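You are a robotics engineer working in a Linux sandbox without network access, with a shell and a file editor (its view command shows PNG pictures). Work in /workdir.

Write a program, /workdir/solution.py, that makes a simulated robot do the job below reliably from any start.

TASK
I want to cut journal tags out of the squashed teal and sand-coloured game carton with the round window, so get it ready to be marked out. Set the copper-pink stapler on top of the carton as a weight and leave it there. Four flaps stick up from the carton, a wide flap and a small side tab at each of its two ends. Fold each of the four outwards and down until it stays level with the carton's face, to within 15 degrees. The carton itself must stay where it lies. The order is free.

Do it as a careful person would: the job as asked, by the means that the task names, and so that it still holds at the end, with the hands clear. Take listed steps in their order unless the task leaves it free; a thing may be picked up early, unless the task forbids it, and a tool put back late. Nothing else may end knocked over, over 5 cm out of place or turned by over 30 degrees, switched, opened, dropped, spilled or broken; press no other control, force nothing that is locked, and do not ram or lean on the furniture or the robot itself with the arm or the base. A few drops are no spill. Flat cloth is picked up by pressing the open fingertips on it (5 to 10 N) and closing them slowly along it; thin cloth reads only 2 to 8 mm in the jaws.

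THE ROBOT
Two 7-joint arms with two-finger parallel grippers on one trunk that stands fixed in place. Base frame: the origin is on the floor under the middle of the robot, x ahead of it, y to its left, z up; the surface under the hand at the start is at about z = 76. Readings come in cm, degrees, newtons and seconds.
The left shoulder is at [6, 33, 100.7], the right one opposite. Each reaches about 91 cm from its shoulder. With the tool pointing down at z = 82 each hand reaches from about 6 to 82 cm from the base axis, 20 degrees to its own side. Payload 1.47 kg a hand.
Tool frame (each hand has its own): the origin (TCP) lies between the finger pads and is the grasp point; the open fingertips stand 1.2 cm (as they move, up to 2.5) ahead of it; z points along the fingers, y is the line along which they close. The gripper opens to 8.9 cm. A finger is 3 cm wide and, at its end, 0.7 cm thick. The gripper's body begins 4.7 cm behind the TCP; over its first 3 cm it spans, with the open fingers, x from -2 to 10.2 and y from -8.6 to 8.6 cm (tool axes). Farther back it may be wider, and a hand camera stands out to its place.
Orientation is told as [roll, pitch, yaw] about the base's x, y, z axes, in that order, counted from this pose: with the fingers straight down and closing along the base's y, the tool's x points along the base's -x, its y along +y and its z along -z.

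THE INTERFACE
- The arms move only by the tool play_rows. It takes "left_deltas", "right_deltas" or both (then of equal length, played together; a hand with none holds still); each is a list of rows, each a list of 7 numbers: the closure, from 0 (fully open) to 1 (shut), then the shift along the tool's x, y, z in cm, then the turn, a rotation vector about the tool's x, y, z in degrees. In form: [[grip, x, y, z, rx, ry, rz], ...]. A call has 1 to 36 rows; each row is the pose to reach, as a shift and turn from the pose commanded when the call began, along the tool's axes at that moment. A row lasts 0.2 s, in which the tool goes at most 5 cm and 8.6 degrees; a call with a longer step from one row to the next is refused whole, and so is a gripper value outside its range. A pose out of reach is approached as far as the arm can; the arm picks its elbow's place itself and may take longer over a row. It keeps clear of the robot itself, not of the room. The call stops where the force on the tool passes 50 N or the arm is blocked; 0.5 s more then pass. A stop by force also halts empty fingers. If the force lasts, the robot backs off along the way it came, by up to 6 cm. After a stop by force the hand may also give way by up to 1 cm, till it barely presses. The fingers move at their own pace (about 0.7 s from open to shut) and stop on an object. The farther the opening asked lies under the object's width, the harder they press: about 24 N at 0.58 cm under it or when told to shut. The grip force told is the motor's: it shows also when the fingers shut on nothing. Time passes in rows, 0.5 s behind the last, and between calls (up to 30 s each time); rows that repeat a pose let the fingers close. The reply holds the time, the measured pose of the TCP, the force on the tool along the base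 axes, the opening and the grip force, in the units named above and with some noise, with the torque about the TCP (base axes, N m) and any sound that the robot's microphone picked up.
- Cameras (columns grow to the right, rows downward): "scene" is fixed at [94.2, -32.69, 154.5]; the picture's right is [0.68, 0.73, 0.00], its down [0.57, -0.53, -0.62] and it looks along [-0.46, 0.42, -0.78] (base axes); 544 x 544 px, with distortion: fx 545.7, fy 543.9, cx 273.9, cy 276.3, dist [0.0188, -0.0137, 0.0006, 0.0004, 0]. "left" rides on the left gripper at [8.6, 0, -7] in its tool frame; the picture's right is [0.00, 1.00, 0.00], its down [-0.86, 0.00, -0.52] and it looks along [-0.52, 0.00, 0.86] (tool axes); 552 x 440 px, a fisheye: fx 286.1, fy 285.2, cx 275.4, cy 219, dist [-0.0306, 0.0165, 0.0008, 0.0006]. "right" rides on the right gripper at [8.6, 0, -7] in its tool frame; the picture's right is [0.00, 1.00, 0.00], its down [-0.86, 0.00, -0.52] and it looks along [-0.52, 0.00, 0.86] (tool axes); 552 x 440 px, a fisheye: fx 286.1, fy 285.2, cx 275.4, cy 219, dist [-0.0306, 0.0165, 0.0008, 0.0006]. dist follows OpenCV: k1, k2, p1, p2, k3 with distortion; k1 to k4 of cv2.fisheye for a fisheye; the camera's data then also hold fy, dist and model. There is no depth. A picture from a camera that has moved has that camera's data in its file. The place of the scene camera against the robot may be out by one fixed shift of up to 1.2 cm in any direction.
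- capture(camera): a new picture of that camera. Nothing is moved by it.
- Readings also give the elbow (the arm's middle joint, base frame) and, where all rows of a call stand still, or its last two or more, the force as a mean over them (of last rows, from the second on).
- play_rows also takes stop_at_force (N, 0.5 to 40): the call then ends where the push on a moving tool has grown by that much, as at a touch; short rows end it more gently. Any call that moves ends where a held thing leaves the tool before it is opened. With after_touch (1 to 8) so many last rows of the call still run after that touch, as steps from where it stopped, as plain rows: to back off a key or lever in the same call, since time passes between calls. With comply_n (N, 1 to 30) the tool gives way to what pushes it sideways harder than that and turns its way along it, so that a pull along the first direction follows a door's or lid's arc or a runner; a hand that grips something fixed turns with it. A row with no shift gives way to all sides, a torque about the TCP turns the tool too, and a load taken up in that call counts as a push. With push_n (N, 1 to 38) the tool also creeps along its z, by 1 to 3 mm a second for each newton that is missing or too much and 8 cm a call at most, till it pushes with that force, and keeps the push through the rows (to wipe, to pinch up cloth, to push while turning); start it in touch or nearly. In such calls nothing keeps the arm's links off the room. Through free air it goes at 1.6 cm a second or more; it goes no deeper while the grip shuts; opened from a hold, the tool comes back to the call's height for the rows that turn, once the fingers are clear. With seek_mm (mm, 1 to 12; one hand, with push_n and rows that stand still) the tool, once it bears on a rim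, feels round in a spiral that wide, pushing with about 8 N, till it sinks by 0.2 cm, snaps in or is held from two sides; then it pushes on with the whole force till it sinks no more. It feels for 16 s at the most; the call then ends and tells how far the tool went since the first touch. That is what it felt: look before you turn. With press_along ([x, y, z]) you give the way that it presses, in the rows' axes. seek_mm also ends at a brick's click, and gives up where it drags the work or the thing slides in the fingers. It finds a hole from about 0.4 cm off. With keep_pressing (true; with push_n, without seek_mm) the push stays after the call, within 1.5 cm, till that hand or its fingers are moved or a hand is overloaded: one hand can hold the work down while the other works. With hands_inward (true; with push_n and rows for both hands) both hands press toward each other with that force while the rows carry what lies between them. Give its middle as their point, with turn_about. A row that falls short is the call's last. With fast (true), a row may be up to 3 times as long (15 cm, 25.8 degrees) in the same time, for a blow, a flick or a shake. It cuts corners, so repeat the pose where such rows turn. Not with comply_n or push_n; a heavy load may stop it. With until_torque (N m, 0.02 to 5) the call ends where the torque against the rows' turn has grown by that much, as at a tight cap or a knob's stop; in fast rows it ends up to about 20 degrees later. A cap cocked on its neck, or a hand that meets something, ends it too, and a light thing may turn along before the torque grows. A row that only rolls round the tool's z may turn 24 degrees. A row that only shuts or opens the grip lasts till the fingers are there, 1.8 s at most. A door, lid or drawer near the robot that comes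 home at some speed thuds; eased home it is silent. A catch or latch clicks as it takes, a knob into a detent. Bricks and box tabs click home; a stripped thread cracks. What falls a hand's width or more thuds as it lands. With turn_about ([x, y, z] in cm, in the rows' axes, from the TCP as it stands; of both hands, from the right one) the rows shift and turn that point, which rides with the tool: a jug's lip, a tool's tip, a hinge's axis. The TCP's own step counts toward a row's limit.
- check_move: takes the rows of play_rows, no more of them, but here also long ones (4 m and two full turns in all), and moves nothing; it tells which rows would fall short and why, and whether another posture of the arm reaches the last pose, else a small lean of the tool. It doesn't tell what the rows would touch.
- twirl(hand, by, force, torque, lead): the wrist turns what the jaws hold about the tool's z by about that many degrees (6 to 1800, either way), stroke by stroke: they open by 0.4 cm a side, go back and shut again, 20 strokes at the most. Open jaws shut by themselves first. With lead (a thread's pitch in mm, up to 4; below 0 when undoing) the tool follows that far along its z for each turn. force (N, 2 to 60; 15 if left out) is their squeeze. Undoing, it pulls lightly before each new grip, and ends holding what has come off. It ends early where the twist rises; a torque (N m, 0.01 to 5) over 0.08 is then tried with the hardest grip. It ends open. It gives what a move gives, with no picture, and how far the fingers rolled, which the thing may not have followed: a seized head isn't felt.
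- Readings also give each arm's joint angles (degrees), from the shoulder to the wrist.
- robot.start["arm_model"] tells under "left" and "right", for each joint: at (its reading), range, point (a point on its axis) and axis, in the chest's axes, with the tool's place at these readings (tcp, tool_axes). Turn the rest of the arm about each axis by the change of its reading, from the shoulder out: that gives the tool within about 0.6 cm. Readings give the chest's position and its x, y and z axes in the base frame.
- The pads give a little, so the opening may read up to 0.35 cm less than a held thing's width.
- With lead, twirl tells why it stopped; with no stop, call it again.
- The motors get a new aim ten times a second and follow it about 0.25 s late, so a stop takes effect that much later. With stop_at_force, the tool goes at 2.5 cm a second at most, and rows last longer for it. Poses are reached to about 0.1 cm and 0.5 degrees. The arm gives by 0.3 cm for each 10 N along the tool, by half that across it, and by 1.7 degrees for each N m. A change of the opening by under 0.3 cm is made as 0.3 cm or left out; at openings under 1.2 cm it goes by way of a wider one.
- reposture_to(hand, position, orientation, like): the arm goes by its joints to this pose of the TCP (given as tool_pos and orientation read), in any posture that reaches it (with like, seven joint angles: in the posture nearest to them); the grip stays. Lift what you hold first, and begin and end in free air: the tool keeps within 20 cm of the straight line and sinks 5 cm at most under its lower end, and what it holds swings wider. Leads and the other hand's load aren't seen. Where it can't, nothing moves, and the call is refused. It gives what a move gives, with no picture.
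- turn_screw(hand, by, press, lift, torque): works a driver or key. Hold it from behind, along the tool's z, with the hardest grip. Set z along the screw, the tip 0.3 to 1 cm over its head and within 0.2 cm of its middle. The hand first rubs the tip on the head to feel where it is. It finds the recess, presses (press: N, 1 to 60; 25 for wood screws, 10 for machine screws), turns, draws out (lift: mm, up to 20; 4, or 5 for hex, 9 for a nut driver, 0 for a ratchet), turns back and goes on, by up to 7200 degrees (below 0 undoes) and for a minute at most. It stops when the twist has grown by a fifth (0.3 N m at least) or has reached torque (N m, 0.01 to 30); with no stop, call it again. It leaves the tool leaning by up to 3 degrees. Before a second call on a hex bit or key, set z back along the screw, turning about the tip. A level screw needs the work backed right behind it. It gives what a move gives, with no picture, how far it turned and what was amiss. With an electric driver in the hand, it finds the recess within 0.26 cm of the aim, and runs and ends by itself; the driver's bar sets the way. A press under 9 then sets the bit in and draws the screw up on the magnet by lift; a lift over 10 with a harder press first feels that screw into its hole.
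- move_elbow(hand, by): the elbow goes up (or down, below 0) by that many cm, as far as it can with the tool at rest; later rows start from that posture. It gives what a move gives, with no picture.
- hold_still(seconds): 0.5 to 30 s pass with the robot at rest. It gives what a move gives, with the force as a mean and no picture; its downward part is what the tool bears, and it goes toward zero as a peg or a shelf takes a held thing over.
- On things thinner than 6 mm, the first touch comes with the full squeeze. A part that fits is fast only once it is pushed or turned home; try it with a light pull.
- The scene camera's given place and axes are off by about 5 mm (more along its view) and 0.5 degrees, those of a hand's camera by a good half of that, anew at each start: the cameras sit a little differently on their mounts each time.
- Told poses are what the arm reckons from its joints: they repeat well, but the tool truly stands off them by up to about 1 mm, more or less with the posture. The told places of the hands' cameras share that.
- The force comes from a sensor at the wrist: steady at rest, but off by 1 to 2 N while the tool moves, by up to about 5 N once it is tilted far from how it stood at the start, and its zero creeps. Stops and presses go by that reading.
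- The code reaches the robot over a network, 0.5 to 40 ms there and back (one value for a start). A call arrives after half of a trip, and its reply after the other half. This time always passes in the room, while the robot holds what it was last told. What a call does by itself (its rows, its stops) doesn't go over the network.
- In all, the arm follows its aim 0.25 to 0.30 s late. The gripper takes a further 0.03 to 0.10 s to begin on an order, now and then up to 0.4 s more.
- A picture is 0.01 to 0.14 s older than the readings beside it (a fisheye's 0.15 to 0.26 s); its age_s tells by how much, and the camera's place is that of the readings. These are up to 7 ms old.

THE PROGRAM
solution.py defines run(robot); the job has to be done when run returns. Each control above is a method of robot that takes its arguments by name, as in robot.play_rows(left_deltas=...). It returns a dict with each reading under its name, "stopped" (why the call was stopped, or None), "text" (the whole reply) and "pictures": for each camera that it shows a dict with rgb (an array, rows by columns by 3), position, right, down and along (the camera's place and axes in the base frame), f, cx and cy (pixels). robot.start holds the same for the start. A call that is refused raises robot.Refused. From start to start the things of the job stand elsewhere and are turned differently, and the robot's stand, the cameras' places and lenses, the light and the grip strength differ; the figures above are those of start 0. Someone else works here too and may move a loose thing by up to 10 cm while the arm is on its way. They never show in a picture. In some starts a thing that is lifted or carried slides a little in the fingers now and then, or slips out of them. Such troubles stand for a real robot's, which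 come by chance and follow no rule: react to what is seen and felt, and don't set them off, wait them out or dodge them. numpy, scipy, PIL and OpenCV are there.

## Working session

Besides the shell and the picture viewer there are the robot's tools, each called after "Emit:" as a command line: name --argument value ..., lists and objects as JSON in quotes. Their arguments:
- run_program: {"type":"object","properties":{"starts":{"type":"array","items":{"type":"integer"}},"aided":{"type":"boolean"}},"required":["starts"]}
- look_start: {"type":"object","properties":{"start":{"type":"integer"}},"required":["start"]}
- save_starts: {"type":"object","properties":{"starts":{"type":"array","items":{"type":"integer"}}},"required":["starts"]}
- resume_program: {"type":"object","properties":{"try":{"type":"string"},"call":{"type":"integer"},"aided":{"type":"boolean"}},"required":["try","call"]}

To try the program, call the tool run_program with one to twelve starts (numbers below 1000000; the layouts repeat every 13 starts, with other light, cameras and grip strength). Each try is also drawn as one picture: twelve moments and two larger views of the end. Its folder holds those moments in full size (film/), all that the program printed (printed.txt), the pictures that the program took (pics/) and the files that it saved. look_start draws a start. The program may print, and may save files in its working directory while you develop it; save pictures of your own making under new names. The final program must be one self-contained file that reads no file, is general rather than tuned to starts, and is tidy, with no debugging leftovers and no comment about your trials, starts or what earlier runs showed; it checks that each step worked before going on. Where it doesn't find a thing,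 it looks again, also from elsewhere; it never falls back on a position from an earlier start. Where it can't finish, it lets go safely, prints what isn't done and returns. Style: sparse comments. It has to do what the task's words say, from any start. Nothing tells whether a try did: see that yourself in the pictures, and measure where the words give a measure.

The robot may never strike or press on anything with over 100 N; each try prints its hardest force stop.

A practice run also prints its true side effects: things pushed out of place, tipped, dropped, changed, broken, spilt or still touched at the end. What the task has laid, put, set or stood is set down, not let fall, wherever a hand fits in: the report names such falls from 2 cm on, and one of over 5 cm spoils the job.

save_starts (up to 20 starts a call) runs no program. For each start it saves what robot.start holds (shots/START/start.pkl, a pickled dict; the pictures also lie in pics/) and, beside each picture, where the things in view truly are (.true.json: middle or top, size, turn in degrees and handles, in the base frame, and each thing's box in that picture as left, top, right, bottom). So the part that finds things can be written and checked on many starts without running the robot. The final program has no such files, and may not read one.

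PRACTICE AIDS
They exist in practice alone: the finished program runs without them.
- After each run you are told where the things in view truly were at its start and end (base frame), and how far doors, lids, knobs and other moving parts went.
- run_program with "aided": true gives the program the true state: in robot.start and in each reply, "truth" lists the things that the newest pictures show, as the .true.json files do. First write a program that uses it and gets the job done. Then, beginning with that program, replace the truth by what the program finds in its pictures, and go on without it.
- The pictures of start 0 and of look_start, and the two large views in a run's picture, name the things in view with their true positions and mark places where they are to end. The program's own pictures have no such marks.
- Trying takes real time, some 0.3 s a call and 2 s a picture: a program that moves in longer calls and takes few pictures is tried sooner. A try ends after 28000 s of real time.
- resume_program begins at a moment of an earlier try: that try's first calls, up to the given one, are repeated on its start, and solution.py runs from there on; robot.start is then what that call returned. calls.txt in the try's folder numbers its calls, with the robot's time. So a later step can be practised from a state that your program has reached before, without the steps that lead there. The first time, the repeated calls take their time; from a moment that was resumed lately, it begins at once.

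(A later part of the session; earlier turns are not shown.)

```bash
cd /workdir; cat dev/vis.py
```

```text
import numpy as np
import cv2
from collections import namedtuple
from scipy.optimize import least_squares, minimize
from scipy.spatial.transform import Rotation as Rot

UP = np.array([0.0, 0.0, 1.0])
DOWN = np.diag([-1.0, 1.0, -1.0])
TABLE_Z = 76.0

# Carton frame: origin in the middle of the main face, x to the sand end, y away from the side panel.
THICKNESS, CREASE, SLOPE = 1.9, -6.2, np.tan(np.radians(20))
TEAL, SAND, OCHRE, RED, CREAM = (45, 90, 97), (205, 180, 135), (200, 145, 62), (185, 85, 62), (205, 195, 170)
BANDS = [(-11, TEAL), (-2.4, (75, 122, 115)), (0.3, (132, 165, 145)), (1.8, SAND)]
SPOTS = [(-4.64, -1.16, 3.75, 3.75, (170, 130, 62)), (-4.68, -1.14, 2.87, 2.87, (70, 63, 52)),
         (-7.38, -8.2, 0.34, 0.58, CREAM), (-5.58, -9.5, 0.4, 0.7, RED), (-3.2, -8.45, 0.37, 0.65, OCHRE),
         (-7.08, 4.05, 0.4, 0.8, CREAM), (-4.92, 4.7, 0.37, 0.68, RED), (-2.46, 4.2, 0.43, 0.85, OCHRE),
         (1.24, -3.88, 0.42, 1.55, (115, 95, 72)), (3.3, -3.8, 1.6, 0.6, CREAM), (1.96, -3.8, 0.28, 0.65, RED),
         (3.06, -3.8, 0.28, 0.6, RED), (4.14, -3.8, 0.28, 0.52, RED), (4.94, 2.98, 1.22, 1.22, OCHRE),
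         (1.22, 3.24, 0.35, 1.35, (90, 60, 42)), (1.74, -0.34, 0.25, 1.0, (90, 60, 42)),
         (2.3, 3.7, 0.62, 0.36, RED), (2.4, 2.8, 0.65, 0.42, CREAM), (2.45, 0.0, 0.48, 0.26, OCHRE),
         (6.75, 0.2, 0.55, 2.3, (192, 130, 95)), (8.35, 0.2, 0.65, 4.8, (135, 128, 105)),
         (6.0, -9.3, 0.45, 0.28, (80, 90, 90)), (6.0, -8.2, 0.45, 0.28, OCHRE), (6.0, -7.1, 0.45, 0.28, RED)]

# painted: how far out from the hinge the ground colour runs; aim: the angle to fold to, over its panel.
Flap = namedtuple("Flap", "name hinge axis half_width length painted teal aim")
FLAPS = [Flap("teal flap", (-10.03, 0.0, 0.0), (-0.03, 1.0, 0.0), 6.15, 6.8, 5.55, True, -4.5),
         Flap("sand flap", (10.03, 0.0, 0.0), (-0.01, -1.0, 0.0), 6.05, 7.5, 7.5, False, 6.5),
         Flap("teal tab", (-9.72, -8.5, -0.75), (-0.095, 0.935, 0.34), 2.1, 3.2, 3.2, True, 4.0),
         Flap("sand tab", (10.17, -8.3, -0.72), (0.095, -0.935, -0.34), 2.0, 3.2, 3.2, False, 4.0)]

# Stapler frame: origin under the middle of its base, x to the jaws.
STAPLER_PARTS = [np.array([(x, y, z) for x, z in profile for y in (-half, half)]) for half, profile in (
    (1.35, [(-7.0, 0.1), (0.0, 0.1), (6.8, 0.1), (6.8, 0.9), (0.0, 0.9), (-7.0, 0.9)]),
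    (1.3, [(-6.8, 0.9), (-6.8, 3.1), (-1.0, 4.6), (4.0, 5.7), (5.3, 5.75), (5.4, 3.8), (-1.3, 0.9)]))]


def unit(v):
    v = np.asarray(v, float)
    return v / np.linalg.norm(v)


def turn(axis, degrees):
    return Rot.from_rotvec(unit(axis) * np.radians(degrees)).as_matrix()


def blur(image, sigma):
    return cv2.GaussianBlur(image, (0, 0), sigma)


def warmth(rgb):
    r, g, b = np.moveaxis(rgb, -1, 0)
    return (2 * r - g - b) / (r + g + b + 20)


class View:
    """One picture with its camera, white-balanced on its commonest colour."""

    def __init__(self, pic, gap=None):
        self.pos = np.array(pic["position"], float)
        self.R = np.array([pic["right"], pic["down"], pic["along"]], float)
        self.f = np.array([pic["f"], pic.get("fy", pic["f"])], float)
        self.c = np.array([pic["cx"], pic["cy"]], float)
        self.fisheye = pic.get("model") == "fisheye"
        self.k = np.r_[np.array(pic.get("dist", []), float), np.zeros(5)]
        rgb = blur(np.asarray(pic["rgb"], np.float32), 0.7)
        self.open = self.uncovered(rgb, gap)
        lit = rgb[(self.open > 0) & (rgb.min(-1) > 50) & (rgb.max(-1) < 250)]
        tint = np.log(lit[:, ::2] / lit[:, 1:2])
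        counts, *edges = np.histogram2d(*tint.T, bins=50, range=[(-0.5, 0.5)] * 2)
        peak = np.unravel_index(np.argmax(blur(counts, 1.5)), counts.shape)
        grey = np.exp([edges[0][peak[0]] + 0.01, 0, edges[1][peak[1]] + 0.01])
        self.rgb = (rgb / grey * (170 / np.median(lit[:, 1]))).astype(np.float32)
        self.copper = copper(self.rgb) * self.open
        glare = (rgb[..., 0] > 246) | ((self.rgb[..., 0] > 200) & (self.rgb[..., 0] > 1.06 * self.rgb[..., 1]))
        self.plain = np.maximum(self.open * ~glare, self.copper)

    def uncovered(self, rgb, gap):
        """1 where the picture shows the room, 0 on the camera's own gripper and outside the lens."""
        mask = np.zeros(rgb.shape[:2], np.float32)
        mask[2:-2, 2:-2] = 1
        if gap is not None:
            rows, cols = np.indices(mask.shape)
            d = self.rays(np.c_[cols.ravel(), rows.ravel()]) @ self.R.T
            reach = 7.1 / np.maximum(0.86 * d[:, 1] + 0.52 * d[:, 2], 1e-6)
            y, z = np.abs(d[:, 0] * reach), (0.86 * d[:, 2] - 0.52 * d[:, 1]) * reach - 7
            finger = (z < 2.9 - 0.015 * gap ** 2) & (y > 0.34 * gap - 0.2) & (y < gap / 2 + 1.5 + 0.9 * np.maximum(0, -z))
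            mask[(finger | (z < -3.0) | (d[:, 2] < 0.5)).reshape(mask.shape)] = 0
        return mask

    def project(self, points):
        p = (np.asarray(points, float) - self.pos) @ self.R.T
        x, y, z = p[..., 0], p[..., 1], p[..., 2]
        k = self.k
        if self.fisheye:
            r = np.maximum(np.hypot(x, y), 1e-9)
            t = np.arctan2(r, z)
            t2 = np.minimum(t * t, 2)
            s = t * (1 + t2 * (k[0] + t2 * (k[1] + t2 * (k[2] + t2 * k[3])))) / r
            u, v = x * s, y * s
        else:
            z = np.maximum(z, 1e-3)
            x, y = np.clip(x / z, -1, 1), np.clip(y / z, -1, 1)
            r2 = x * x + y * y
            s = 1 + r2 * (k[0] + r2 * (k[1] + r2 * k[4]))
            u = x * s + 2 * k[2] * x * y + k[3] * (r2 + 2 * x * x)
            v = y * s + k[2] * (r2 + 2 * y * y) + 2 * k[3] * x * y
        return np.stack([u, v], -1) * self.f + self.c

    def rays(self, pixels):
        pixels = np.asarray(pixels, float).reshape(-1, 1, 2)
        K = np.array([[self.f[0], 0, self.c[0]], [0, self.f[1], self.c[1]], [0, 0, 1]])
        if self.fisheye:
            flat = cv2.fisheye.undistortPoints(pixels, K, self.k[:4])
        else:
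            flat = cv2.undistortPoints(pixels, K, self.k[:5])
        d = np.c_[flat.reshape(-1, 2), np.ones(len(pixels))] @ self.R
        return d / np.linalg.norm(d, axis=1, keepdims=True)

    def sample(self, image, points):
        uv = self.project(points).astype(np.float32)
        return cv2.remap(image, uv[..., 0], uv[..., 1], cv2.INTER_LINEAR, borderMode=cv2.BORDER_REPLICATE)


class Placed:
    """A thing's pose: origin, heading, and roll about its own x."""

    def __init__(self, x, y, z, yaw, roll=0.0):
        self.pos, self.yaw, self.roll = np.array([x, y, z], float), float(yaw), float(roll)
        self.R = Rot.from_euler("xz", [roll, yaw], degrees=True).as_matrix()

    def to_base(self, points):
        return np.asarray(points, float) @ self.R.T + self.pos

    def to_own(self, points):
        return (np.asarray(points, float) - self.pos) @ self.R


def carton_print(step):
    """Points of the carton's printed top, and how warm the colour is at each."""
    u, v = np.meshgrid(np.arange(-9.2, 9.3, step / 4), np.arange(-10.2, 5.9, step / 4), indexing="ij")
    rgb = np.zeros(u.shape + (3,), np.float32)
    for start, colour in BANDS:
        rgb[u + 0.035 * v > start] = colour
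    for cu, cv, ru, rv, colour in SPOTS:
        rgb[((u - cu) / ru) ** 2 + ((v - cv) / rv) ** 2 < 1] = colour
    points = np.stack([u, v, np.minimum(0, (v - CREASE) * SLOPE)], -1)
    return points[2::4, 2::4], warmth(blur(rgb, 2.0))[2::4, 2::4]


FINE_PRINT, COARSE_PRINT = carton_print(0.2), carton_print(0.5)


def fit_carton(view, guess):
    """Aligns the print with the picture. Gives the pose and the likeness, from 0 to 1."""
    points, model = FINE_PRINT
    warm = warmth(view.rgb)
    p = np.r_[guess.pos, guess.yaw]
    for sigma in (4.0, 2.0, 0.7):
        seen = (view.sample(view.open, Placed(*p).to_base(points)) > 0.99).astype(np.float32)
        if seen.mean() < 0.45:
            return guess, 0.0

        def detail(image):
            near, wide = (blur(image * seen, s) / (blur(seen, s) + 1e-6) for s in (sigma, 3 * sigma + 3))
            d = (near - wide)[seen > 0]
            return d / (d.std() + 1e-6)

        wanted = detail(model)

        def misfit(q):
            return detail(view.sample(warm, Placed(*q).to_base(points))).astype(float) - wanted

        def slopes(q):
            return np.array([(misfit(q + d) - misfit(q - d)) / (2 * d.sum()) for d in np.diag([0.04, 0.04, 0.1, 0.3])]).T

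        limits = ([-np.inf, -np.inf, guess.pos[2] - 2, -np.inf], [np.inf, np.inf, guess.pos[2] + 2, np.inf])
        p = least_squares(misfit, p, slopes, limits, loss="soft_l1", f_scale=0.4, x_scale=[1, 1, 2, 6], max_nfev=10).x
    return Placed(*p), 1 - np.mean(misfit(p) ** 2) / 2


def find_carton(views):
    points, model = COARSE_PRINT
    z, step = TABLE_Z + THICKNESS, 0.5
    u, v = np.meshgrid(np.arange(-60, 60, step), np.arange(-60, 60, step), indexing="ij")
    level = np.stack([u, v, 0 * u], -1)
    dither = np.float32(0.02) * (np.indices(u.shape).sum(0) % 2).astype(np.float32)
    best, best_likeness = None, 0.6
    for view in views:
        warm, peaks = warmth(view.rgb) * view.open, []
        for yaw in range(0, 360, 6):
            grid = Placed(55, 0, z, yaw).to_base(level)
            match = cv2.matchTemplate(view.sample(warm, grid) + dither, model, cv2.TM_CCOEFF_NORMED)
            _, peak, _, (col, row) = cv2.minMaxLoc(match)
            peaks.append((peak, Placed(*(grid[row, col] - turn(UP, yaw) @ (points[0, 0] * [1, 1, 0])), yaw)))
        carton, likeness = fit_carton(view, max(peaks, key=lambda p: p[0])[1])
        if likeness > best_likeness:
            best, best_likeness = carton, likeness
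    return best


def hinge_frame(carton, flap):
    """Hinge point, hinge axis, outward direction and panel normal in the base frame."""
    axis = carton.R @ unit(flap.axis)
    out = unit(np.cross(UP, axis))
    return carton.to_base(flap.hinge), axis, out, np.cross(axis, out)


def on_flap(carton, flap, angle, radius, side):
    hinge, axis, out, normal = hinge_frame(carton, flap)
    a, radius, side = (np.asarray(x, float)[..., None] for x in (np.radians(angle), radius, side))
    return hinge + radius * (np.cos(a) * out + np.sin(a) * normal) + side * axis


def flap_scores(view, carton, flap, angles):
    """For each angle, how well the flap's outline then parts its colour from what lies around it."""
    r, g, b = np.moveaxis(view.rgb, -1, 0)
    tint = np.stack([r - g, g - b], -1) / (r + g + b + 20)[..., None]
    u, v = np.meshgrid(np.linspace(8.8, 9.6, 5), np.linspace(-5.8, -4.6, 7) , indexing="ij")
    own = np.median(view.sample(tint, carton.to_base(np.stack([u * np.sign(flap.hinge[0]), v, 0 * u], -1))), (0, 1))
    along = tint @ own / (own @ own)
    across = tint @ [own[1], -own[0]] / (own @ own)
    paint = (np.clip(along / 0.8 - 0.15, 0, 1) * np.clip(2 - 2.5 * np.abs(across) / np.maximum(along, 0.8), 0, 1)
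             * np.clip((r + g + b) / 60 - 1, 0, 1)).astype(np.float32)
    t, w, n = np.linspace(0.1, 0.9, 12), flap.half_width, flap.painted
    radius = np.r_[0 * t + n, n * (0.3 + 0.7 * t), n * (0.3 + 0.7 * t)]
    side = np.r_[w * (2 * t - 1), 0 * t - w, 0 * t + w]
    outwards = np.repeat([[1, 0], [0, -1], [0, 1]], len(t), 0)
    score = 0
    for offset in (0.1, 0.2, 0.35):
        inner, outer = (on_flap(carton, flap, angles[:, None], radius + d * outwards[:, 0], side + d * outwards[:, 1])
                        for d in (-offset, offset))
        seen = view.sample(view.open, inner) * view.sample(view.open, outer)
        score = score + np.mean(seen * (view.sample(paint, inner) - view.sample(paint, outer)), 1) / 3
    return score


def flap_angle(sightings, flap):
    """The flap's angle over its panel from (view, carton) pairs, or None where it isn't made out."""
    angles = np.arange(-25.0, 111.0)
    score = np.mean([flap_scores(view, carton, flap, angles) for view, carton in sightings], 0)
    return angles[np.argmax(score)] if score.max() > 0.15 else None


def copper(rgb):
    r, g, b = np.moveaxis(np.log(rgb + 6), -1, 0)
    red, yellow = r - g, g - b
    return (red > 0.24) & (yellow > 0.05 * red - 0.02) & (yellow < 0.75 * red + 0.1)


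def silhouette(view, stapler, corner, shape):
    image = np.zeros(shape, np.uint8)
    for part in STAPLER_PARTS:
        outline = np.clip(view.project(stapler.to_base(part)) - corner, -2000, 2000)
        cv2.fillConvexPoly(image, cv2.convexHull(np.int32(outline * 16)), 255, cv2.LINE_AA, 4)
    return image / np.float32(255)


def stapler_likeness(view, stapler):
    """Overlap of the stapler's silhouette with the copper colour in and closely around it, and the share seen."""
    uv = view.project(stapler.to_base(np.concatenate(STAPLER_PARTS)))
    margin = int(view.f[0] / np.linalg.norm(stapler.pos - view.pos)) + 3
    low, high = np.int32(uv.min(0)) - margin, np.int32(uv.max(0)) + margin
    if (high - low).max() > 600:
        return 0.0, 0.0
    shape = tuple(high - low)[::-1]
    shift = np.float32([[1, 0, -low[0]], [0, 1, -low[1]]])
    seen, found = (cv2.warpAffine(m, shift, shape[::-1], flags=cv2.INTER_NEAREST) for m in (view.plain, view.copper))
    drawn = silhouette(view, stapler, low, shape)
    around = cv2.dilate(drawn, np.ones((2 * margin - 1,) * 2, np.uint8))
    both, visible = np.sum(drawn * found), np.sum(drawn * seen)
    return both / (visible + np.sum(around * found) - both + 1), visible / (drawn.sum() + 1)


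def fit_stapler(views, guess, steps=(0.8, 0.8, 6.0)):
    """Shifts and turns the guess to the best overlap. Gives the pose and the likeness, from 0 to 1."""
    views = [view for view in views if stapler_likeness(view, guess)[1] > 0.6]
    if not views:
        return guess, 0.0

    def moved(d):
        dx, dy, dyaw = d * steps
        return Placed(*(guess.pos + [dx, dy, 0]), guess.yaw + dyaw, guess.roll)

    fit = minimize(lambda d: -np.mean([stapler_likeness(view, moved(d))[0] for view in views]), np.zeros(3), method="Nelder-Mead",
                   options=dict(initial_simplex=np.r_[np.zeros((1, 3)), np.eye(3)], xatol=0.04, fatol=0.002, maxfev=120))
    return moved(fit.x), -fit.fun


def stapler_guesses(view, z):
    """Middle and heading of each copper-coloured patch of about the stapler's size."""
    count, labels, stats, _ = cv2.connectedComponentsWithStats(cv2.morphologyEx(np.uint8(view.copper), cv2.MORPH_CLOSE, np.ones((3, 3))))
    for label in np.nonzero(stats[:, cv2.CC_STAT_AREA] > 120)[0][1:]:
        rays = view.rays(np.argwhere(labels == label)[:, ::-1])
        if rays[:, 2].max() > -0.25:
            continue
        spots = (view.pos + rays * ((z + 2.5 - view.pos[2]) / rays[:, 2:]))[:, :2]
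        middle = spots.mean(0)
        spread, axes = np.linalg.eigh(np.cov(spots.T))
        if 2.0 < np.sqrt(spread[1]) < 6.5 and 0.5 < np.sqrt(spread[0]) < 3.5 and 10 < middle[0] < 95 and abs(middle[1]) < 60:
            yield middle, np.degrees(np.arctan2(axes[1, 1], axes[0, 1]))


def find_stapler(view, z=TABLE_Z):
    fits = [fit_stapler([view], Placed(*middle, z, yaw + flip)) for middle, yaw in stapler_guesses(view, z) for flip in (0, 180)]
    return sorted(fits, key=lambda fit: -fit[1])
```

```bash
cd /workdir; cat dev/act.py; cat dev/log.py
```

```text
SAFE_Z = 96.0
LEVEL = 15.0
FINGERTIP = np.array([[x, y, 2.42] for x in (-1.5, 1.5) for y in (-0.5, 0.5)])
CAMERA = np.array([8.6, 0.0, -7.0])
# The shut hand as boxes in the tool frame: fingers, knuckles, links, body, plug, camera, wrist.
HAND = np.array([[(-1.5, -0.7, 0.3), (1.5, 0.7, 2.42)], [(-1.6, -1.4, -2.0), (1.6, 1.4, 0.3)],
                 [(-1.7, -3.0, -3.5), (1.7, 3.0, -2.0)], [(-2.5, -6.0, -9.0), (2.5, 6.0, -3.5)],
                 [(-6.0, -5.5, -17.0), (4.0, 5.5, -9.0)], [(4.0, -2.0, -12.0), (10.4, 2.0, -4.7)],
                 [(-11.0, -7.0, -30.0), (5.0, 7.0, -19.0)]])
STAPLER_POINTS = np.array([(x, y, h * min(5.8, 4.8 + 0.24 * x)) for x in np.linspace(-7, 7, 15) for y in (-1.4, 1.4) for h in (0, 0.5, 1)])
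GRIP_X, OPEN = -1.2, 0.25
RESTING_PLACE = np.array([0.8, -1.5, 0.0])
VANTAGES = [(-7, 12), (3, 12), (-7, 3), (3, 4), (-7, -14), (3, -14)]
SEARCH = [(45, 0), (45, 22), (45, -22), (62, 15), (62, -15), (30, 0)]


class Trouble(Exception):
    pass


def heading_of(v):
    return np.degrees(np.arctan2(v[1], v[0]))


def tool_axes(heading, lean, camera_side=None):
    """Fingers down and leaning towards the heading, the camera on that side unless another is given."""
    ahead = turn(UP, heading)[:, 0]
    z = np.sin(np.radians(lean)) * ahead - np.cos(np.radians(lean)) * UP
    x = ahead if camera_side is None else camera_side
    x = unit(x - z * (x @ z))
    return np.c_[x, np.cross(z, x), z]


def lowest_corner(R, normal=UP):
    corners = FINGERTIP @ R.T
    return corners[np.argmin(corners @ normal)]


def clearance(pos, R, points):
    p = ((points - pos) @ R)[:, None]
    return np.linalg.norm(np.maximum(0, np.maximum(HAND[:, 0] - p, p - HAND[:, 1])), axis=-1).min()


def flap_points(carton, flap, angles):
    grid = np.meshgrid(angles, np.linspace(0, flap.length, 6), np.linspace(-flap.half_width, flap.half_width, 11))
    return on_flap(carton, flap, *grid).reshape(-1, 3)


class Kinematics:
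    def __init__(self, start, side):
        model = start["arm_model"][side]
        chest, axes = np.array(start["chest position"]), np.array(start["chest axes"]).T
        self.at, self.range = np.array(model["at"], float), np.array(model["range"], float)
        self.points = np.array(model["point"]) @ axes.T + chest
        self.axes = np.array([unit(a) for a in model["axis"]]) @ axes.T
        self.tcp = axes @ model["tcp"] + chest
        self.tool = Rot.from_matrix(axes @ np.array(model["tool_axes"]).T).as_matrix()

    def forward(self, q):
        R, t, points, axes = np.eye(3), np.zeros(3), [], []
        for T, p, a in zip(Rot.from_rotvec(self.axes * np.radians(q - self.at)[:, None]).as_matrix(), self.points, self.axes):
            points.append(R @ p + t)
            axes.append(R @ a)
            R, t = R @ T, R @ (p - T @ p) + t
        return R @ self.tcp + t, R @ self.tool, np.array(points), np.array(axes)

    def posture(self, pos, R):
        """Joint angles that reach the pose with some travel to spare, or None."""
        q = np.array([20.0, 20, 0, 80, 0, 60, 20])
        for _ in range(40):
            p, Q, points, axes = self.forward(q)
            error = np.r_[pos - p, 20 * Rot.from_matrix(R @ Q.T).as_rotvec()]
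            if np.linalg.norm(error) < 0.05:
                return q if 48 < q[3] < 160 and abs(q[6]) < 150 else None
            J = np.r_[np.cross(axes, p - points).T, 20 * axes.T]
            dq = np.degrees(J.T @ np.linalg.solve(J @ J.T + np.eye(6), error))
            q = np.clip(q + dq / max(1, np.abs(dq).max() / 15), self.range[:, 0] + 5, self.range[:, 1] - 5)
        return None


class Arm:
    def __init__(self, robot, side):
        self.robot, self.side = robot, side
        self.kinematics = Kinematics(robot.start, side)
        self.shoulder = self.kinematics.points[0]
        self.home = self.shoulder + [30, 6 * np.sign(self.shoulder[1]), 2]
        self.grip = 0.0
        self.read(robot.start)

    def read(self, reply):
        self.pos = np.array(reply[self.side + "_tool_pos"], float)
        self.R = Rot.from_euler("xyz", reply[self.side + "_orientation"], degrees=True).as_matrix() @ DOWN
        self.joints = np.array(reply[self.side + "_joint angles"], float)
        self.force = np.array(reply[self.side + "_wrist_force"], float)
        self.gap = reply[self.side + "_finger_gap"]
        return reply["stopped"]

    def reaches(self, points, R):
        return all(self.kinematics.posture(p, R) is not None for p in points)

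    def move(self, points, R=None, step=4.0, **options):
        """Goes straight through the points, turning to R on the first leg. Gives why it was stopped, if it was."""
        R = self.R if R is None else R
        rows, p0, R0 = [], self.pos, self.R
        for p1 in np.asarray(points, float):
            w = Rot.from_matrix(R0.T @ R).as_rotvec()
            n = int(max(np.linalg.norm(p1 - p0) / step, np.degrees(np.linalg.norm(w)) / 7)) + 1
            rows += [(p0 + s * (p1 - p0), R0 @ Rot.from_rotvec(s * w).as_matrix()) for s in np.arange(1, n + 1) / n]
            p0, R0 = p1, R
        rows.append(rows[-1])
        for first in range(0, len(rows), 24):
            deltas = [[self.grip, *(self.R.T @ (p - self.pos)).tolist(), *Rot.from_matrix(self.R.T @ Q).as_rotvec(degrees=True).tolist()]
                      for p, Q in rows[first:first + 24]]
            stopped = self.read(self.robot.play_rows(**{self.side + "_deltas": deltas}, **options))
            if stopped:
                return stopped
        return None

    def go(self, points, R=None, **options):
        stopped = self.move(points, R, **options)
        if stopped or np.linalg.norm(self.pos - points[-1]) > 1.0:
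            raise Trouble(f"the {self.side} hand fell short ({stopped})")

    def rise(self, z=SAFE_Z):
        """Lifts the hand, drawing it in if the arm is stretched."""
        if self.pos[2] < z - 0.5:
            inwards = unit((self.shoulder - self.pos) * [1, 1, 0])
            top = np.r_[self.pos[:2], z]
            top = next((top + d * inwards for d in (0, 4, 8) if self.reaches([top + d * inwards], self.R)), top)
            self.move([np.r_[self.pos[:2], min(z, self.pos[2] + 6)], top])

    def travel(self, pos, R, z=SAFE_Z):
        """Reaches a pose in free air, crossing over no lower than z."""
        self.rise(z)
        over = np.r_[pos[:2], max(z, pos[2])]
        posture = self.kinematics.posture(over, R)
        if posture is not None and abs(posture[6] - self.joints[6]) > 130:
            self.rise(SAFE_Z + 3)
            self.read(self.robot.reposture_to(hand=self.side, position=[*over[:2].tolist(), max(SAFE_Z + 3, float(over[2]))],
                                              orientation=Rot.from_matrix(R @ DOWN).as_euler("xyz", degrees=True).tolist(), like=posture.tolist()))
        self.go([over, pos], R)

    def park(self):
        if np.linalg.norm(self.pos - self.home) > 2:
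            self.rise()
            self.move([self.home])

    def set_grip(self, grip):
        if grip != self.grip:
            self.grip = grip
            self.move([self.pos] * 4)

    def lower_to_touch(self, z, force):
        return self.move([np.r_[self.pos[:2], z]], step=0.15, stop_at_force=force) is not None

    def look(self):
        return View(self.robot.capture(camera=self.side)["pictures"][self.side], self.gap)


class Job:
    def __init__(self, robot):
        self.robot = robot
        self.arms = [Arm(robot, "left"), Arm(robot, "right")]
        self.carton = self.stapler = self.face_z = None
        self.angles = {flap: None for flap in FLAPS}
        self.inspected_by = None

    @property
    def table_z(self):
        return TABLE_Z if self.face_z is None else self.face_z - THICKNESS

    def use(self, arm):
        for other in self.arms:
            if other is not arm:
                other.park()
        return arm

    def looks(self):
        """Ever more pictures of the table: from the scene camera, then from the hands."""
        yield View(self.robot.capture(camera="scene")["pictures"]["scene"])
        for x, y in SEARCH:
            arm = self.use(self.arms[y < 0])
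            arm.travel(np.array([x, y, 102.0]), tool_axes(0, 12))
            yield arm.look()

    def locate_carton(self):
        for view in self.looks():
            self.carton = find_carton([view])
            if self.carton:
                return
        raise Trouble("the carton wasn't found")

    def inspect(self, arm):
        """Takes the carton's pose and the flaps' angles anew, from two or more places."""
        self.use(arm).set_grip(1.0)
        along = self.carton.R[:, 0]
        R = tool_axes(heading_of(along * np.sign(along @ (self.carton.pos - arm.shoulder))), 26)
        spots = [self.carton.to_base([u, v, 27]) - R @ CAMERA for u, v in VANTAGES]
        sightings, angles = [], {}
        for spot in (spot for spot in spots if arm.reaches([spot], R)):
            arm.travel(spot, R, spot[2])
            view = arm.look()
            carton, likeness = fit_carton(view, self.carton)
            if likeness < 0.55:
                carton = find_carton([view])
            if carton is None:
                continue
            if sightings and np.linalg.norm(carton.pos - self.carton.pos) > 1.0:
                sightings = []
            sightings.append((view, carton))
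            self.carton = carton
            angles = {flap: flap_angle(sightings, flap) for flap in FLAPS}
            if len(sightings) > 1 and None not in angles.values():
                break
        if not sightings:
            self.locate_carton()
            raise Trouble("the carton wasn't seen from close by")
        x, y, z = np.mean([carton.pos for _, carton in sightings], 0)
        self.carton = Placed(x, y, z if self.face_z is None else self.face_z, self.carton.yaw)
        self.angles, self.inspected_by = angles, arm
        self.sightings = sightings
        self.note_stapler([view for view, _ in sightings])

    def note_stapler(self, views):
        fits = [fit for view in views for z in (self.table_z, self.table_z + THICKNESS) for fit in find_stapler(view, z)]
        fits = [(s, likeness) for s, likeness in fits if likeness > 0.55 and (s.pos[2] > self.table_z + 1) == self.over_carton(s)]
        if fits:
            self.stapler = max(fits, key=lambda fit: fit[1])[0]
        return bool(fits)

    def over_carton(self, stapler):
        u, v, _ = self.carton.to_own(stapler.pos)
        return abs(u) < 10 and -9 < v < 6

    def feel_face(self, arm):
        """Finds the height of the carton's face by a light touch where it is backed from below."""
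        spot = self.carton.to_base([1.0, -3.0, 0.0])
        for lean in (10, 20, 30, 40):
            R = tool_axes(heading_of(spot - arm.shoulder), lean)
            contact = spot - lowest_corner(R)
            if arm.reaches([contact, contact + 10 * UP], R):
                break
        arm.travel(contact + 1.5 * UP, R, contact[2] + 10)
        for _ in range(3):
            touched = arm.lower_to_touch(contact[2] - 1.5, 2.0)
            z = arm.pos[2] + lowest_corner(arm.R)[2]
            if not touched or z < spot[2] + 1.0:
                break
        arm.rise(contact[2] + 10)
        if not touched or abs(z - spot[2]) > 1.2:
            raise Trouble("the carton's face wasn't felt")
        self.face_z = self.carton.pos[2] = z

    def is_level(self, flap, spare=0.0):
        return self.angles[flap] is not None and abs(self.angles[flap]) <= LEVEL - spare

    def wants_folding(self, flap):
        return self.angles[flap] is None or self.angles[flap] > flap.aim + 5

    def fold_path(self, arm, flap, end):
        """The least leaning tool axes and the points that take the fingertip round the hinge, or None."""
        hinge, axis, out, normal = hinge_frame(self.carton, flap)
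        radius, away = 0.68 * flap.length, (hinge - arm.shoulder) * [1, 1, 0]
        angle = 70 if self.angles[flap] is None else self.angles[flap]
        obstacles = np.concatenate([flap_points(self.carton, f, [55, 70, 85] if a is None else [a]) for f, a in self.angles.items() if f != flap])
        if self.stapler:
            stapler = self.stapler.to_base(STAPLER_POINTS)
            sweep = flap_points(self.carton, flap, np.linspace(end, angle, 8))
            if np.linalg.norm(sweep[:, None] - stapler, axis=-1).min() < 0.8:
                return None
            obstacles = np.r_[obstacles, stapler + 0.5 * UP]
        sides = [0.0] if flap.half_width < 3 else np.array([0.0, -3.0, 3.0]) * np.sign(axis @ away)
        for lean in (12, 20, 28, 35, 41, 47):
            R = tool_axes(heading_of(away), lean, out * np.sign(out @ away))
            corner = lowest_corner(R, turn(axis, end) @ normal)
            for side in sides:
                arc = list(on_flap(self.carton, flap, np.linspace(min(70, angle + 30), end, 9), radius, side) - corner)
                if angle > 30:
                    arc.insert(0, arc[0] - out * (np.max((FINGERTIP @ R.T - corner) @ out) + 1.5 + radius * max(0, (angle - 60) / 50)))
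                path = [np.r_[arc[0][:2], self.carton.pos[2] + 12], *arc, arc[-1] + 3 * UP]
                if arm.reaches([path[0], path[-4], path[-2], path[-1]], R) and min(clearance(p, R, obstacles) for p in path) > 0.6:
                    return R, path
        return None

    def fold(self, flap, end):
        """Folds one flap with the hand that needs to lean least. Tells whether there was a way to."""
        plans = [(arm, self.fold_path(arm, flap, end)) for arm in self.arms]
        plans = [(plan[0][2, 2] - 0.08 * (arm is self.inspected_by), arm) for arm, plan in plans if plan]
        if not plans:
            return False
        arm = min(plans, key=lambda plan: plan[0])[1]
        if arm is not self.inspected_by:
            self.inspect(arm)
        if self.face_z is None:
            self.feel_face(arm)
        plan = self.fold_path(arm, flap, end)
        if plan is None:
            return False
        R, path = plan
        arm.travel(path[0], R, path[0][2])
        arm.go(path[1:2], R, step=2.0)
        arm.move(path[2:-1], R, step=0.6, stop_at_force=4.0)
        arm.go([arm.pos + 3 * UP], R, step=1.5)
        self.inspect(arm)
        return True

    def fold_flaps(self):
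        for flap in FLAPS:
            end = flap.aim
            for _ in range(3):
                if not self.wants_folding(flap) or not self.fold(flap, end):
                    break
                if self.angles[flap] is not None and self.angles[flap] < flap.aim + 25:
                    end -= np.clip(self.angles[flap] - flap.aim, 0, 6)

    def locate_stapler(self):
        if not any(self.note_stapler([view]) for view in self.looks()):
            self.stapler = None
            raise Trouble("the stapler wasn't found")

    def carry_plan(self, arm):
        """Tool axes and TCP for taking the stapler and for setting it down, or None."""
        away = self.carton.pos - arm.shoulder
        lengthwise = heading_of(self.carton.R[:, 0] * np.sign(self.carton.R[:, 0] @ away))
        back = 180 * (np.cos(np.radians(self.stapler.yaw - lengthwise)) < 0)
        goal = Placed(*self.carton.to_base(RESTING_PLACE), lengthwise + back)
        for lean in (6, 12, 18, 24):
            take, put = tool_axes(self.stapler.yaw + back, lean), tool_axes(lengthwise, lean)
            hold = [GRIP_X, 0, 0.35 - lowest_corner(take)[2]]
            start, finish = self.stapler.to_base(hold), goal.to_base(hold)
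            if arm.reaches([start, start + 10 * UP], take) and arm.reaches([finish, finish + 7 * UP], put):
                return take, start, put, finish
        return None

    def line_up(self, arm):
        """Hovers over the stapler till two pictures agree on where it lies."""
        for _ in range(4):
            plan = self.carry_plan(arm)
            if plan is None:
                raise Trouble("the stapler is out of reach")
            take, start = plan[:2]
            aside = next((s for s in (7, -7) if arm.reaches([start + 13 * UP + s * take[:, 1]], take)), 0)
            arm.travel(start + 13 * UP + aside * take[:, 1], take, start[2] + 13)
            views = [arm.look()]
            arm.go([start + 10 * UP], take)
            views.append(arm.look())
            before = self.stapler
            if not (self.note_stapler(views[1:]) or self.note_stapler(views[:1])):
                self.locate_stapler()
                continue
            s = self.stapler
            self.stapler, likeness = max((fit_stapler(views, Placed(*s.pos, s.yaw + flip)) for flip in (0, 180)), key=lambda fit: fit[1])
            if likeness > 0.7 and np.linalg.norm(self.stapler.pos - before.pos) < 2.5:
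                return self.carry_plan(arm)
        raise Trouble("the stapler couldn't be made out from close by")

    def set_stapler(self):
        self.locate_stapler()
        arm = self.use(next((arm for arm in self.arms if self.carry_plan(arm)), self.arms[0]))
        self.inspected_by = None
        arm.rise()
        arm.set_grip(OPEN)
        take, start, put, finish = self.line_up(arm)
        arm.go([start + 7 * UP], take)
        arm.go([start], take, step=0.5, stop_at_force=5.0)
        arm.set_grip(1.0)
        arm.look()
        if not 2.0 < arm.gap < 3.3:
            raise Trouble("the stapler wasn't gripped")
        low, high = start[2] + 2.5, finish[2] + 2.3
        beside = finish + self.carton.R @ [0, 14, 0]
        corner = beside + self.carton.R @ [-22, 2, 0]
        arm.go([np.r_[start[:2], low]], take, step=1.0)
        arm.look()
        arm.go([np.r_[corner[:2], low], np.r_[beside[:2], high]], put, step=2.5)
        arm.look()
        arm.go([np.r_[finish[:2], high]], put, step=2.5)
        arm.look()
        arm.lower_to_touch(finish[2] - 0.3, 2.5)
        arm.set_grip(OPEN)
        arm.go([arm.pos + 7 * UP], step=2.0)
        self.inspect(arm)

    def do(self):
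        start = self.robot.start["pictures"]
        self.carton = find_carton([View(start["scene"])] + [View(start[arm.side], arm.gap) for arm in self.arms])
        if self.carton is None:
            self.locate_carton()
        self.note_stapler([View(start["scene"])] + [View(start[arm.side], arm.gap) for arm in self.arms])
        self.inspect(self.arms[0])
        self.fold_flaps()
        self.set_stapler()
        for arm in self.arms:
            arm.park()


def run(robot):
    Job(robot).do()


import pickle
SEEN = {}
NAMES = ["barcode flap of the game carton", "top flap of the game carton", "blue side tab of the game carton", "sand side tab of the game carton"]
OFFS = [-12, 6, 0, 0]
CLOCK = [0]
RECORD = []
class Spy:
    def __init__(self, robot):
        self._r = robot; self.start = robot.start; self.Refused = robot.Refused; self.note(robot.start)
    def note(self, r):
        CLOCK[0] = r.get("time_s", CLOCK[0])
        for t in r.get("truth") or []: SEEN[t["name"]] = t
    def __getattr__(self, k):
        f = getattr(self._r, k)
        def g(**kw):
            r = f(**kw); self.note(r)
            if r.get("stopped") and "as much as was asked" not in r["stopped"]: print("   STOP", CLOCK[0], k, r["stopped"][:200])
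            if "heard" in r["text"] or "sound" in r["text"]: print("   SOUND", CLOCK[0], [l for l in r["text"].split("\n") if "heard" in l or "sound" in l])
            if k == "capture":
                c = kw["camera"]; RECORD.append(dict(pic=dict(r["pictures"][c]), cam=c, t=CLOCK[0], gap=GAPS.get(c), truth={n: dict(v) for n, v in SEEN.items() if "carton" in n or "stapler" in n}, tag=STACK[-1] if STACK else ""))
            for s in ("left", "right"):
                if s + "_finger_gap" in r: GAPS[s] = r[s + "_finger_gap"]
            return r
        return g
GAPS = {"left": 8.9, "right": 8.9}
STACK = []
def show(p):
    return None if p is None else [round(float(x), 2) for x in (*p.pos, p.yaw, p.roll)]
def wrap(cls, name):
    f = getattr(cls, name)
    def g(self, *a, **kw):
        STACK.append(name)
        try:
            return f(self, *a, **kw)
        except Exception as e:
            print("   EXC", name, repr(e)[:200]); raise
        finally:
            STACK.pop()
            args = [getattr(x, "side", getattr(x, "name", x)) for x in a if not isinstance(x, (list, np.ndarray))]
            line = f"{CLOCK[0]:6.1f} {name}{args}"
            if name == "inspect": line += f" C{show(self.carton)} A{[None if v is None else round(float(v)) for v in self.angles.values()]}"
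            if name == "feel_face": line += f" z={self.face_z}"
            if name not in ("fold", "feel_face"): line += f" S{show(self.stapler)}"
            if NAMES[3] in SEEN and name not in ("fold",):
                s = SEEN["rose-gold stapler"]; c = SEEN["flattened game carton"]
                line += f" | T{[round(SEEN[n]['now'] + o) for n, o in zip(NAMES, OFFS)]} c{(np.array(c['centre'][:2]) + [-.2, 2.4]).round(1).tolist()} s{s['centre']} {s['yaw']} {s['tilt']}"
            print(line)
    setattr(cls, name, g)
for n in ("inspect", "feel_face", "fold", "locate_stapler", "locate_carton", "line_up", "set_stapler", "pick_up", "carry", "set_down", "stand_up"):
    if hasattr(Job, n): wrap(Job, n)
_run = run
def run(robot):
    try:
        _run(Spy(robot))
    finally:
        pickle.dump(RECORD, open("rec.pkl", "wb"))
```

```bash
cd /workdir; cat runs/008_start1/printed.txt; ls runs runs/008_start1; cat dev/t4.py dev/mont.py dev/t1.py; cat shots/1/pics/*scene*.true.json | head -c 4000
```

```text
  14.7 inspect['left'] C[72.17, 0.97, 78.02, 4.21, 0.0] A[58, 74, 66, 66] S[47.49, -5.78, 76.0, 352.25, 0.0] | T[58, 76, 70, 70] c[72.2, 1.2] s[47.0, -5.4, 77.4] 171.0 0
  22.3 feel_face['left'] z=77.93209707020115 | T[58, 76, 70, 70] c[72.2, 1.2] s[47.0, -5.4, 77.4] 171.0 0
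  36.6 inspect['left'] C[72.18, 0.95, 77.93, 4.21, 0.0] A[-8, 74, 66, 66] S[47.49, -5.78, 76.0, 352.25, 0.0] | T[-6, 76, 70, 70] c[72.2, 1.2] s[47.0, -5.4, 77.4] 171.0 0
  36.6 fold['teal flap', -4.5]
  54.6 inspect['left'] C[72.18, 0.97, 77.93, 4.15, 0.0] A[-8, 7, 66, 66] S[47.49, -5.78, 76.0, 352.25, 0.0] | T[-6, 8, 70, 70] c[72.3, 1.2] s[47.0, -5.4, 77.4] 171.0 0
  54.6 fold['sand flap', 6.5]
  69.2 inspect['left'] C[72.12, 0.92, 77.93, 3.82, 0.0] A[-7, 7, -2, 66] S[47.49, -5.78, 76.0, 352.25, 0.0] | T[-6, 8, 7, 70] c[72.2, 1.2] s[47.0, -5.4, 77.4] 171.0 0
  69.2 fold['teal tab', 4.0]
  83.9 inspect['right'] C[71.99, 1.19, 77.93, 3.88, 0.0] A[-8, 7, -5, 64] S[47.49, -5.78, 76.0, 352.25, 0.0] | T[-6, 8, 7, 70] c[72.2, 1.2] s[47.0, -5.4, 77.4] 171.0 0
  99.7 inspect['right'] C[72.03, 1.1, 77.93, 4.07, 0.0] A[-8, 9, -4, 6] S[47.49, -5.78, 76.0, 352.25, 0.0] | T[-6, 7, 7, 3] c[72.2, 1.2] s[47.0, -5.4, 77.4] 171.0 0
  99.7 fold['sand tab', 4.0]
  99.7 locate_stapler[] S[47.51, -5.79, 76.03, 352.24, 0.0] | T[-6, 7, 7, 3] c[72.2, 1.2] s[47.0, -5.4, 77.4] 171.0 0
 111.8 line_up['left'] S[46.92, -5.44, 76.03, 170.36, 0.0] | T[-6, 7, 7, 3] c[72.2, 1.2] s[47.0, -5.4, 77.4] 171.0 0
   EXC set_stapler Trouble("the stapler wasn't gripped")
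 118.8 set_stapler[] S[46.92, -5.44, 76.03, 170.36, 0.0] | T[-6, 7, 7, 3] c[72.2, 1.2] s[41.6, 2.5, 77.4] 174.0 0
Traceback (most recent call last):
  File "solution.py", line 762, in run
    _run(Spy(robot))
    ~~~~^^^^^^^^^^^^
  File "solution.py", line 706, in run
    Job(robot).do()
    ~~~~~~~~~~~~~^^
  File "solution.py", line 700, in do
    self.set_stapler()
    ~~~~~~~~~~~~~~~~^^
  File "solution.py", line 742, in g
    return f(self, *a, **kw)
  File "solution.py", line 677, in set_stapler
    raise Trouble("the stapler wasn't gripped")
<run_path>.Trouble: the stapler wasn't gripped
runs:
002_start3
003_start3
004_start7
005_start0
008_start1

runs/008_start1:
calls.txt
film
film.png
pics
printed.txt
rec.pkl
solution.py
from t1 import *
import vis
def draw(v,p,size=260,scale=1.5):
    im=np.clip(v.rgb,0,255).astype(np.uint8); uv=v.project(p.pos+[0,0,2])
    im[(v.plain==0)]=im[(v.plain==0)]*[.5,1,.5]
    c=cv2.resize(cv2.getRectSubPix(im,(size,size),tuple(map(float,uv))),None,fx=scale,fy=scale,interpolation=cv2.INTER_CUBIC)
    for part in vis.STAPLER_PARTS:
        o=(v.project(p.to_base(part))-uv+size/2)*scale-.5
        cv2.polylines(c,[cv2.convexHull(np.int32(o*16))],True,(0,255,255),1,cv2.LINE_AA,4)
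    return c
if __name__=='__main__':
  P=pickle.load(open('runs/004_start7/pics.pkl','rb'))
  ims=[]; tp=Placed(39.5,13,76,133)
  for p in P[:7]:
    v=View(p,8.9); f,l=fit_stapler([v],tp); print((f.pos-tp.pos).round(2),round(f.yaw-133,1),round(l,2)); ims.append(draw(v,f))
  s,T,V=load(43); f=find_stapler(V[2])[-1]; print(f[0].pos,f[1]); ims.append(draw(V[2],f[0],130,3))
  mont(ims,'v/m.png',4)
import sys
from PIL import Image
def mont(ims, out, cols=3, scale=1.0):
    ims=[Image.open(i) if isinstance(i,str) else Image.fromarray(i) for i in ims]
    w=max(i.width for i in ims); h=max(i.height for i in ims)
    W=Image.new('RGB',(w*cols,h*((len(ims)+cols-1)//cols)))
    for j,i in enumerate(ims): W.paste(i,(w*(j%cols),h*(j//cols)))
    if scale!=1: W=W.resize((int(W.width*scale),int(W.height*scale)),Image.BICUBIC)
    W.save(out)
if __name__=='__main__':
    mont(sys.argv[3:],sys.argv[1],int(sys.argv[2]))
import sys; sys.path.insert(0,'/workdir/dev')
from vis import *
import pickle, json, time
from mont import mont
def load(i):
    s=pickle.load(open(f'shots/{i}/start.pkl','rb'))
    T={t['name']:t for c in ['scene','left','right'] for t in json.load(open(f'shots/{i}/pics/000_{c}.true.json'))['things']}
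    return s,T,[View(s['pictures'][c], None if c=='scene' else 8.9) for c in ['scene','left','right']]
if __name__=='__main__':
  E=[];ims=[]
  for i in range(53):
    t=time.time()
    s,T,V=load(i)
    c=np.array(T['flattened game carton']['centre'])+[-.2,2.4,.9]
    f=find_carton(V)
    e=np.r_[f.pos-c,(f.yaw-4.6+180)%360-180]; E.append(e)
    lk=[round(fit_carton(v,f)[1],2) for v in V]
    if abs(e[:2]).max()>1.2 or max(lk)<0.75 or i<3: print(i,e.round(2),lk,round(time.time()-t,1))
    if 13<=i<37:
        im=np.clip(V[0].rgb,0,255).astype(np.uint8); im[V[0].copper>0]=(255,0,255); ims.append(cv2.resize(im,(272,272),interpolation=cv2.INTER_AREA))
  print(np.mean(E,0).round(2),np.std(E,0).round(2),np.abs(E).max(0).round(2))
  mont(ims,'v/m.png',6)
{"time_s": 0.0, "things": [{"name": "rose-gold stapler", "centre": [47.0, -5.4, 77.4], "size": [14.0, 2.8, 2.9], "yaw": 171.0, "tilt": 0, "foot_top_z": [76.0, 78.9], "box": [253, 256, 273, 320]}, {"name": "flattened game carton", "centre": [72.4, -1.2, 77.0], "size": [18.5, 21.9, 2.0], "yaw": -90.0, "tilt": 0, "foot_top_z": [76.0, 78.0], "box": [243, 347, 382, 503]}, {"name": "barcode flap of the game carton", "centre": [60.4, 0.4, 80.7], "moves": "turns", "axis": [-0.11, 0.99, -0.01], "pivot": [62.2, 0.4, 77.8], "now": 70.0, "shut_open": [-5.0, 150.0], "box": [268, 312, 348, 362]}, {"name": "blue side tab of the game carton", "centre": [62.7, -8.4, 78.6], "moves": "turns", "axis": [-0.17, 0.93, 0.34], "pivot": [63.2, -8.1, 77.1], "now": 70.0, "shut_open": [-5.0, 150.0], "box": [240, 350, 270, 374]}, {"name": "top flap of the game carton", "centre": [83.1, 2.1, 81.4], "moves": "turns", "axis": [0.07, -1.0, 0.01], "pivot": [82.2, 2.0, 77.8], "now": 70.0, "shut_open": [-5.0, 150.0], "box": [299, 474, 395, 493]}, {"name": "sand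 side tab of the game carton", "centre": [83.6, -6.6, 78.6], "moves": "turns", "axis": [0.17, -0.93, -0.34], "pivot": [83.0, -6.2, 77.1], "now": 70.0, "shut_open": [-5.0, 150.0], "box": [267, 490, 298, 507]}, {"name": "stapler arm", "centre": [46.2, -5.2, 80.7], "moves": "turns", "axis": [-0.16, -0.99, 0.0], "pivot": [52.7, -6.3, 78.4], "now": -0.0, "shut_open": [0.0, 7.0], "box": [253, 243, 273, 311]}, {"name": "cap of the glue pen", "centre": [68.5, -31.9, 87.1], "size": [1.4, 1.4, 1.9], "yaw": -116.0, "tilt": 1, "foot_top_z": [86.2, 88.1], "box": [80, 387, 93, 400]}, {"name": "staple magazine", "centre": [46.9, -5.4, 78.6], "moves": "turns", "axis": [-0.16, -0.99, 0.0], "pivot": [52.7, -6.3, 78.4], "now": -0.0, "shut_open": [0.0, 4.0], "box": [258, 309, 263, 314]}, {"name": "cream hang card with a checked header", "centre": [62.7, -20.5, 76.2], "size": [12.5, 20.9, 0.0], "yaw": -85.0, "tilt": 1, "foot_top_z": [76.0, 76.4], "box": [137, 316, 229, 447]}, {"name": "glue pen", "centre": [68.6, -31.8, 81.8], "size": [3.6, 2.9, 11.4], "yaw": -116.0, "tilt": 1, "foot_top_z": [76.1, 87.5], "box": [80, 388, 116, 426]}, {"name": "plain white card", "centre": [65.3, -19.3, 76.0], "size": [12.4, 12.2, 0.0], "yaw": -97.0, "tilt": 0, "foot_top_z": [76.0, 76.1], "box": [217, 355, 230, 404]}, {"name": "blank manila tag", "centre": [61.0, 20.0, 76.0], "size": [6.0, 12.0, 0.0], "yaw": -84.0, "tilt": 0, "foot_top_z": [76.0, 76.0], "box": [393, 307, 449, 376]}, {"name": "aged tan card", "centre": [68.9, -31.5, 76.1], "size": [6.7, 10.8, 0.0], "yaw": -135.0, "tilt": 1, "foot_top_z": [76.0, 76.2], "box": [68, 382, 145, 462]}, {"name": "brown kraft card", "centre": [66.0, -38.9, 76.0], "size": [10.5, 17.2, 0.0], "yaw": -56.0, "tilt": 0, "foot_top_z": [76.0, 76.0], "box": [6, 351, 92, 474]},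 {"name": "windmill postage stamp", "centre": [70.3, -17.3, 76.3], "size": [3.0, 3.0, 0.0], "yaw": -86.0, "tilt": 1, "foot_top_z": [76.3, 76.4], "box": [192, 407, 212, 430]}]}
```

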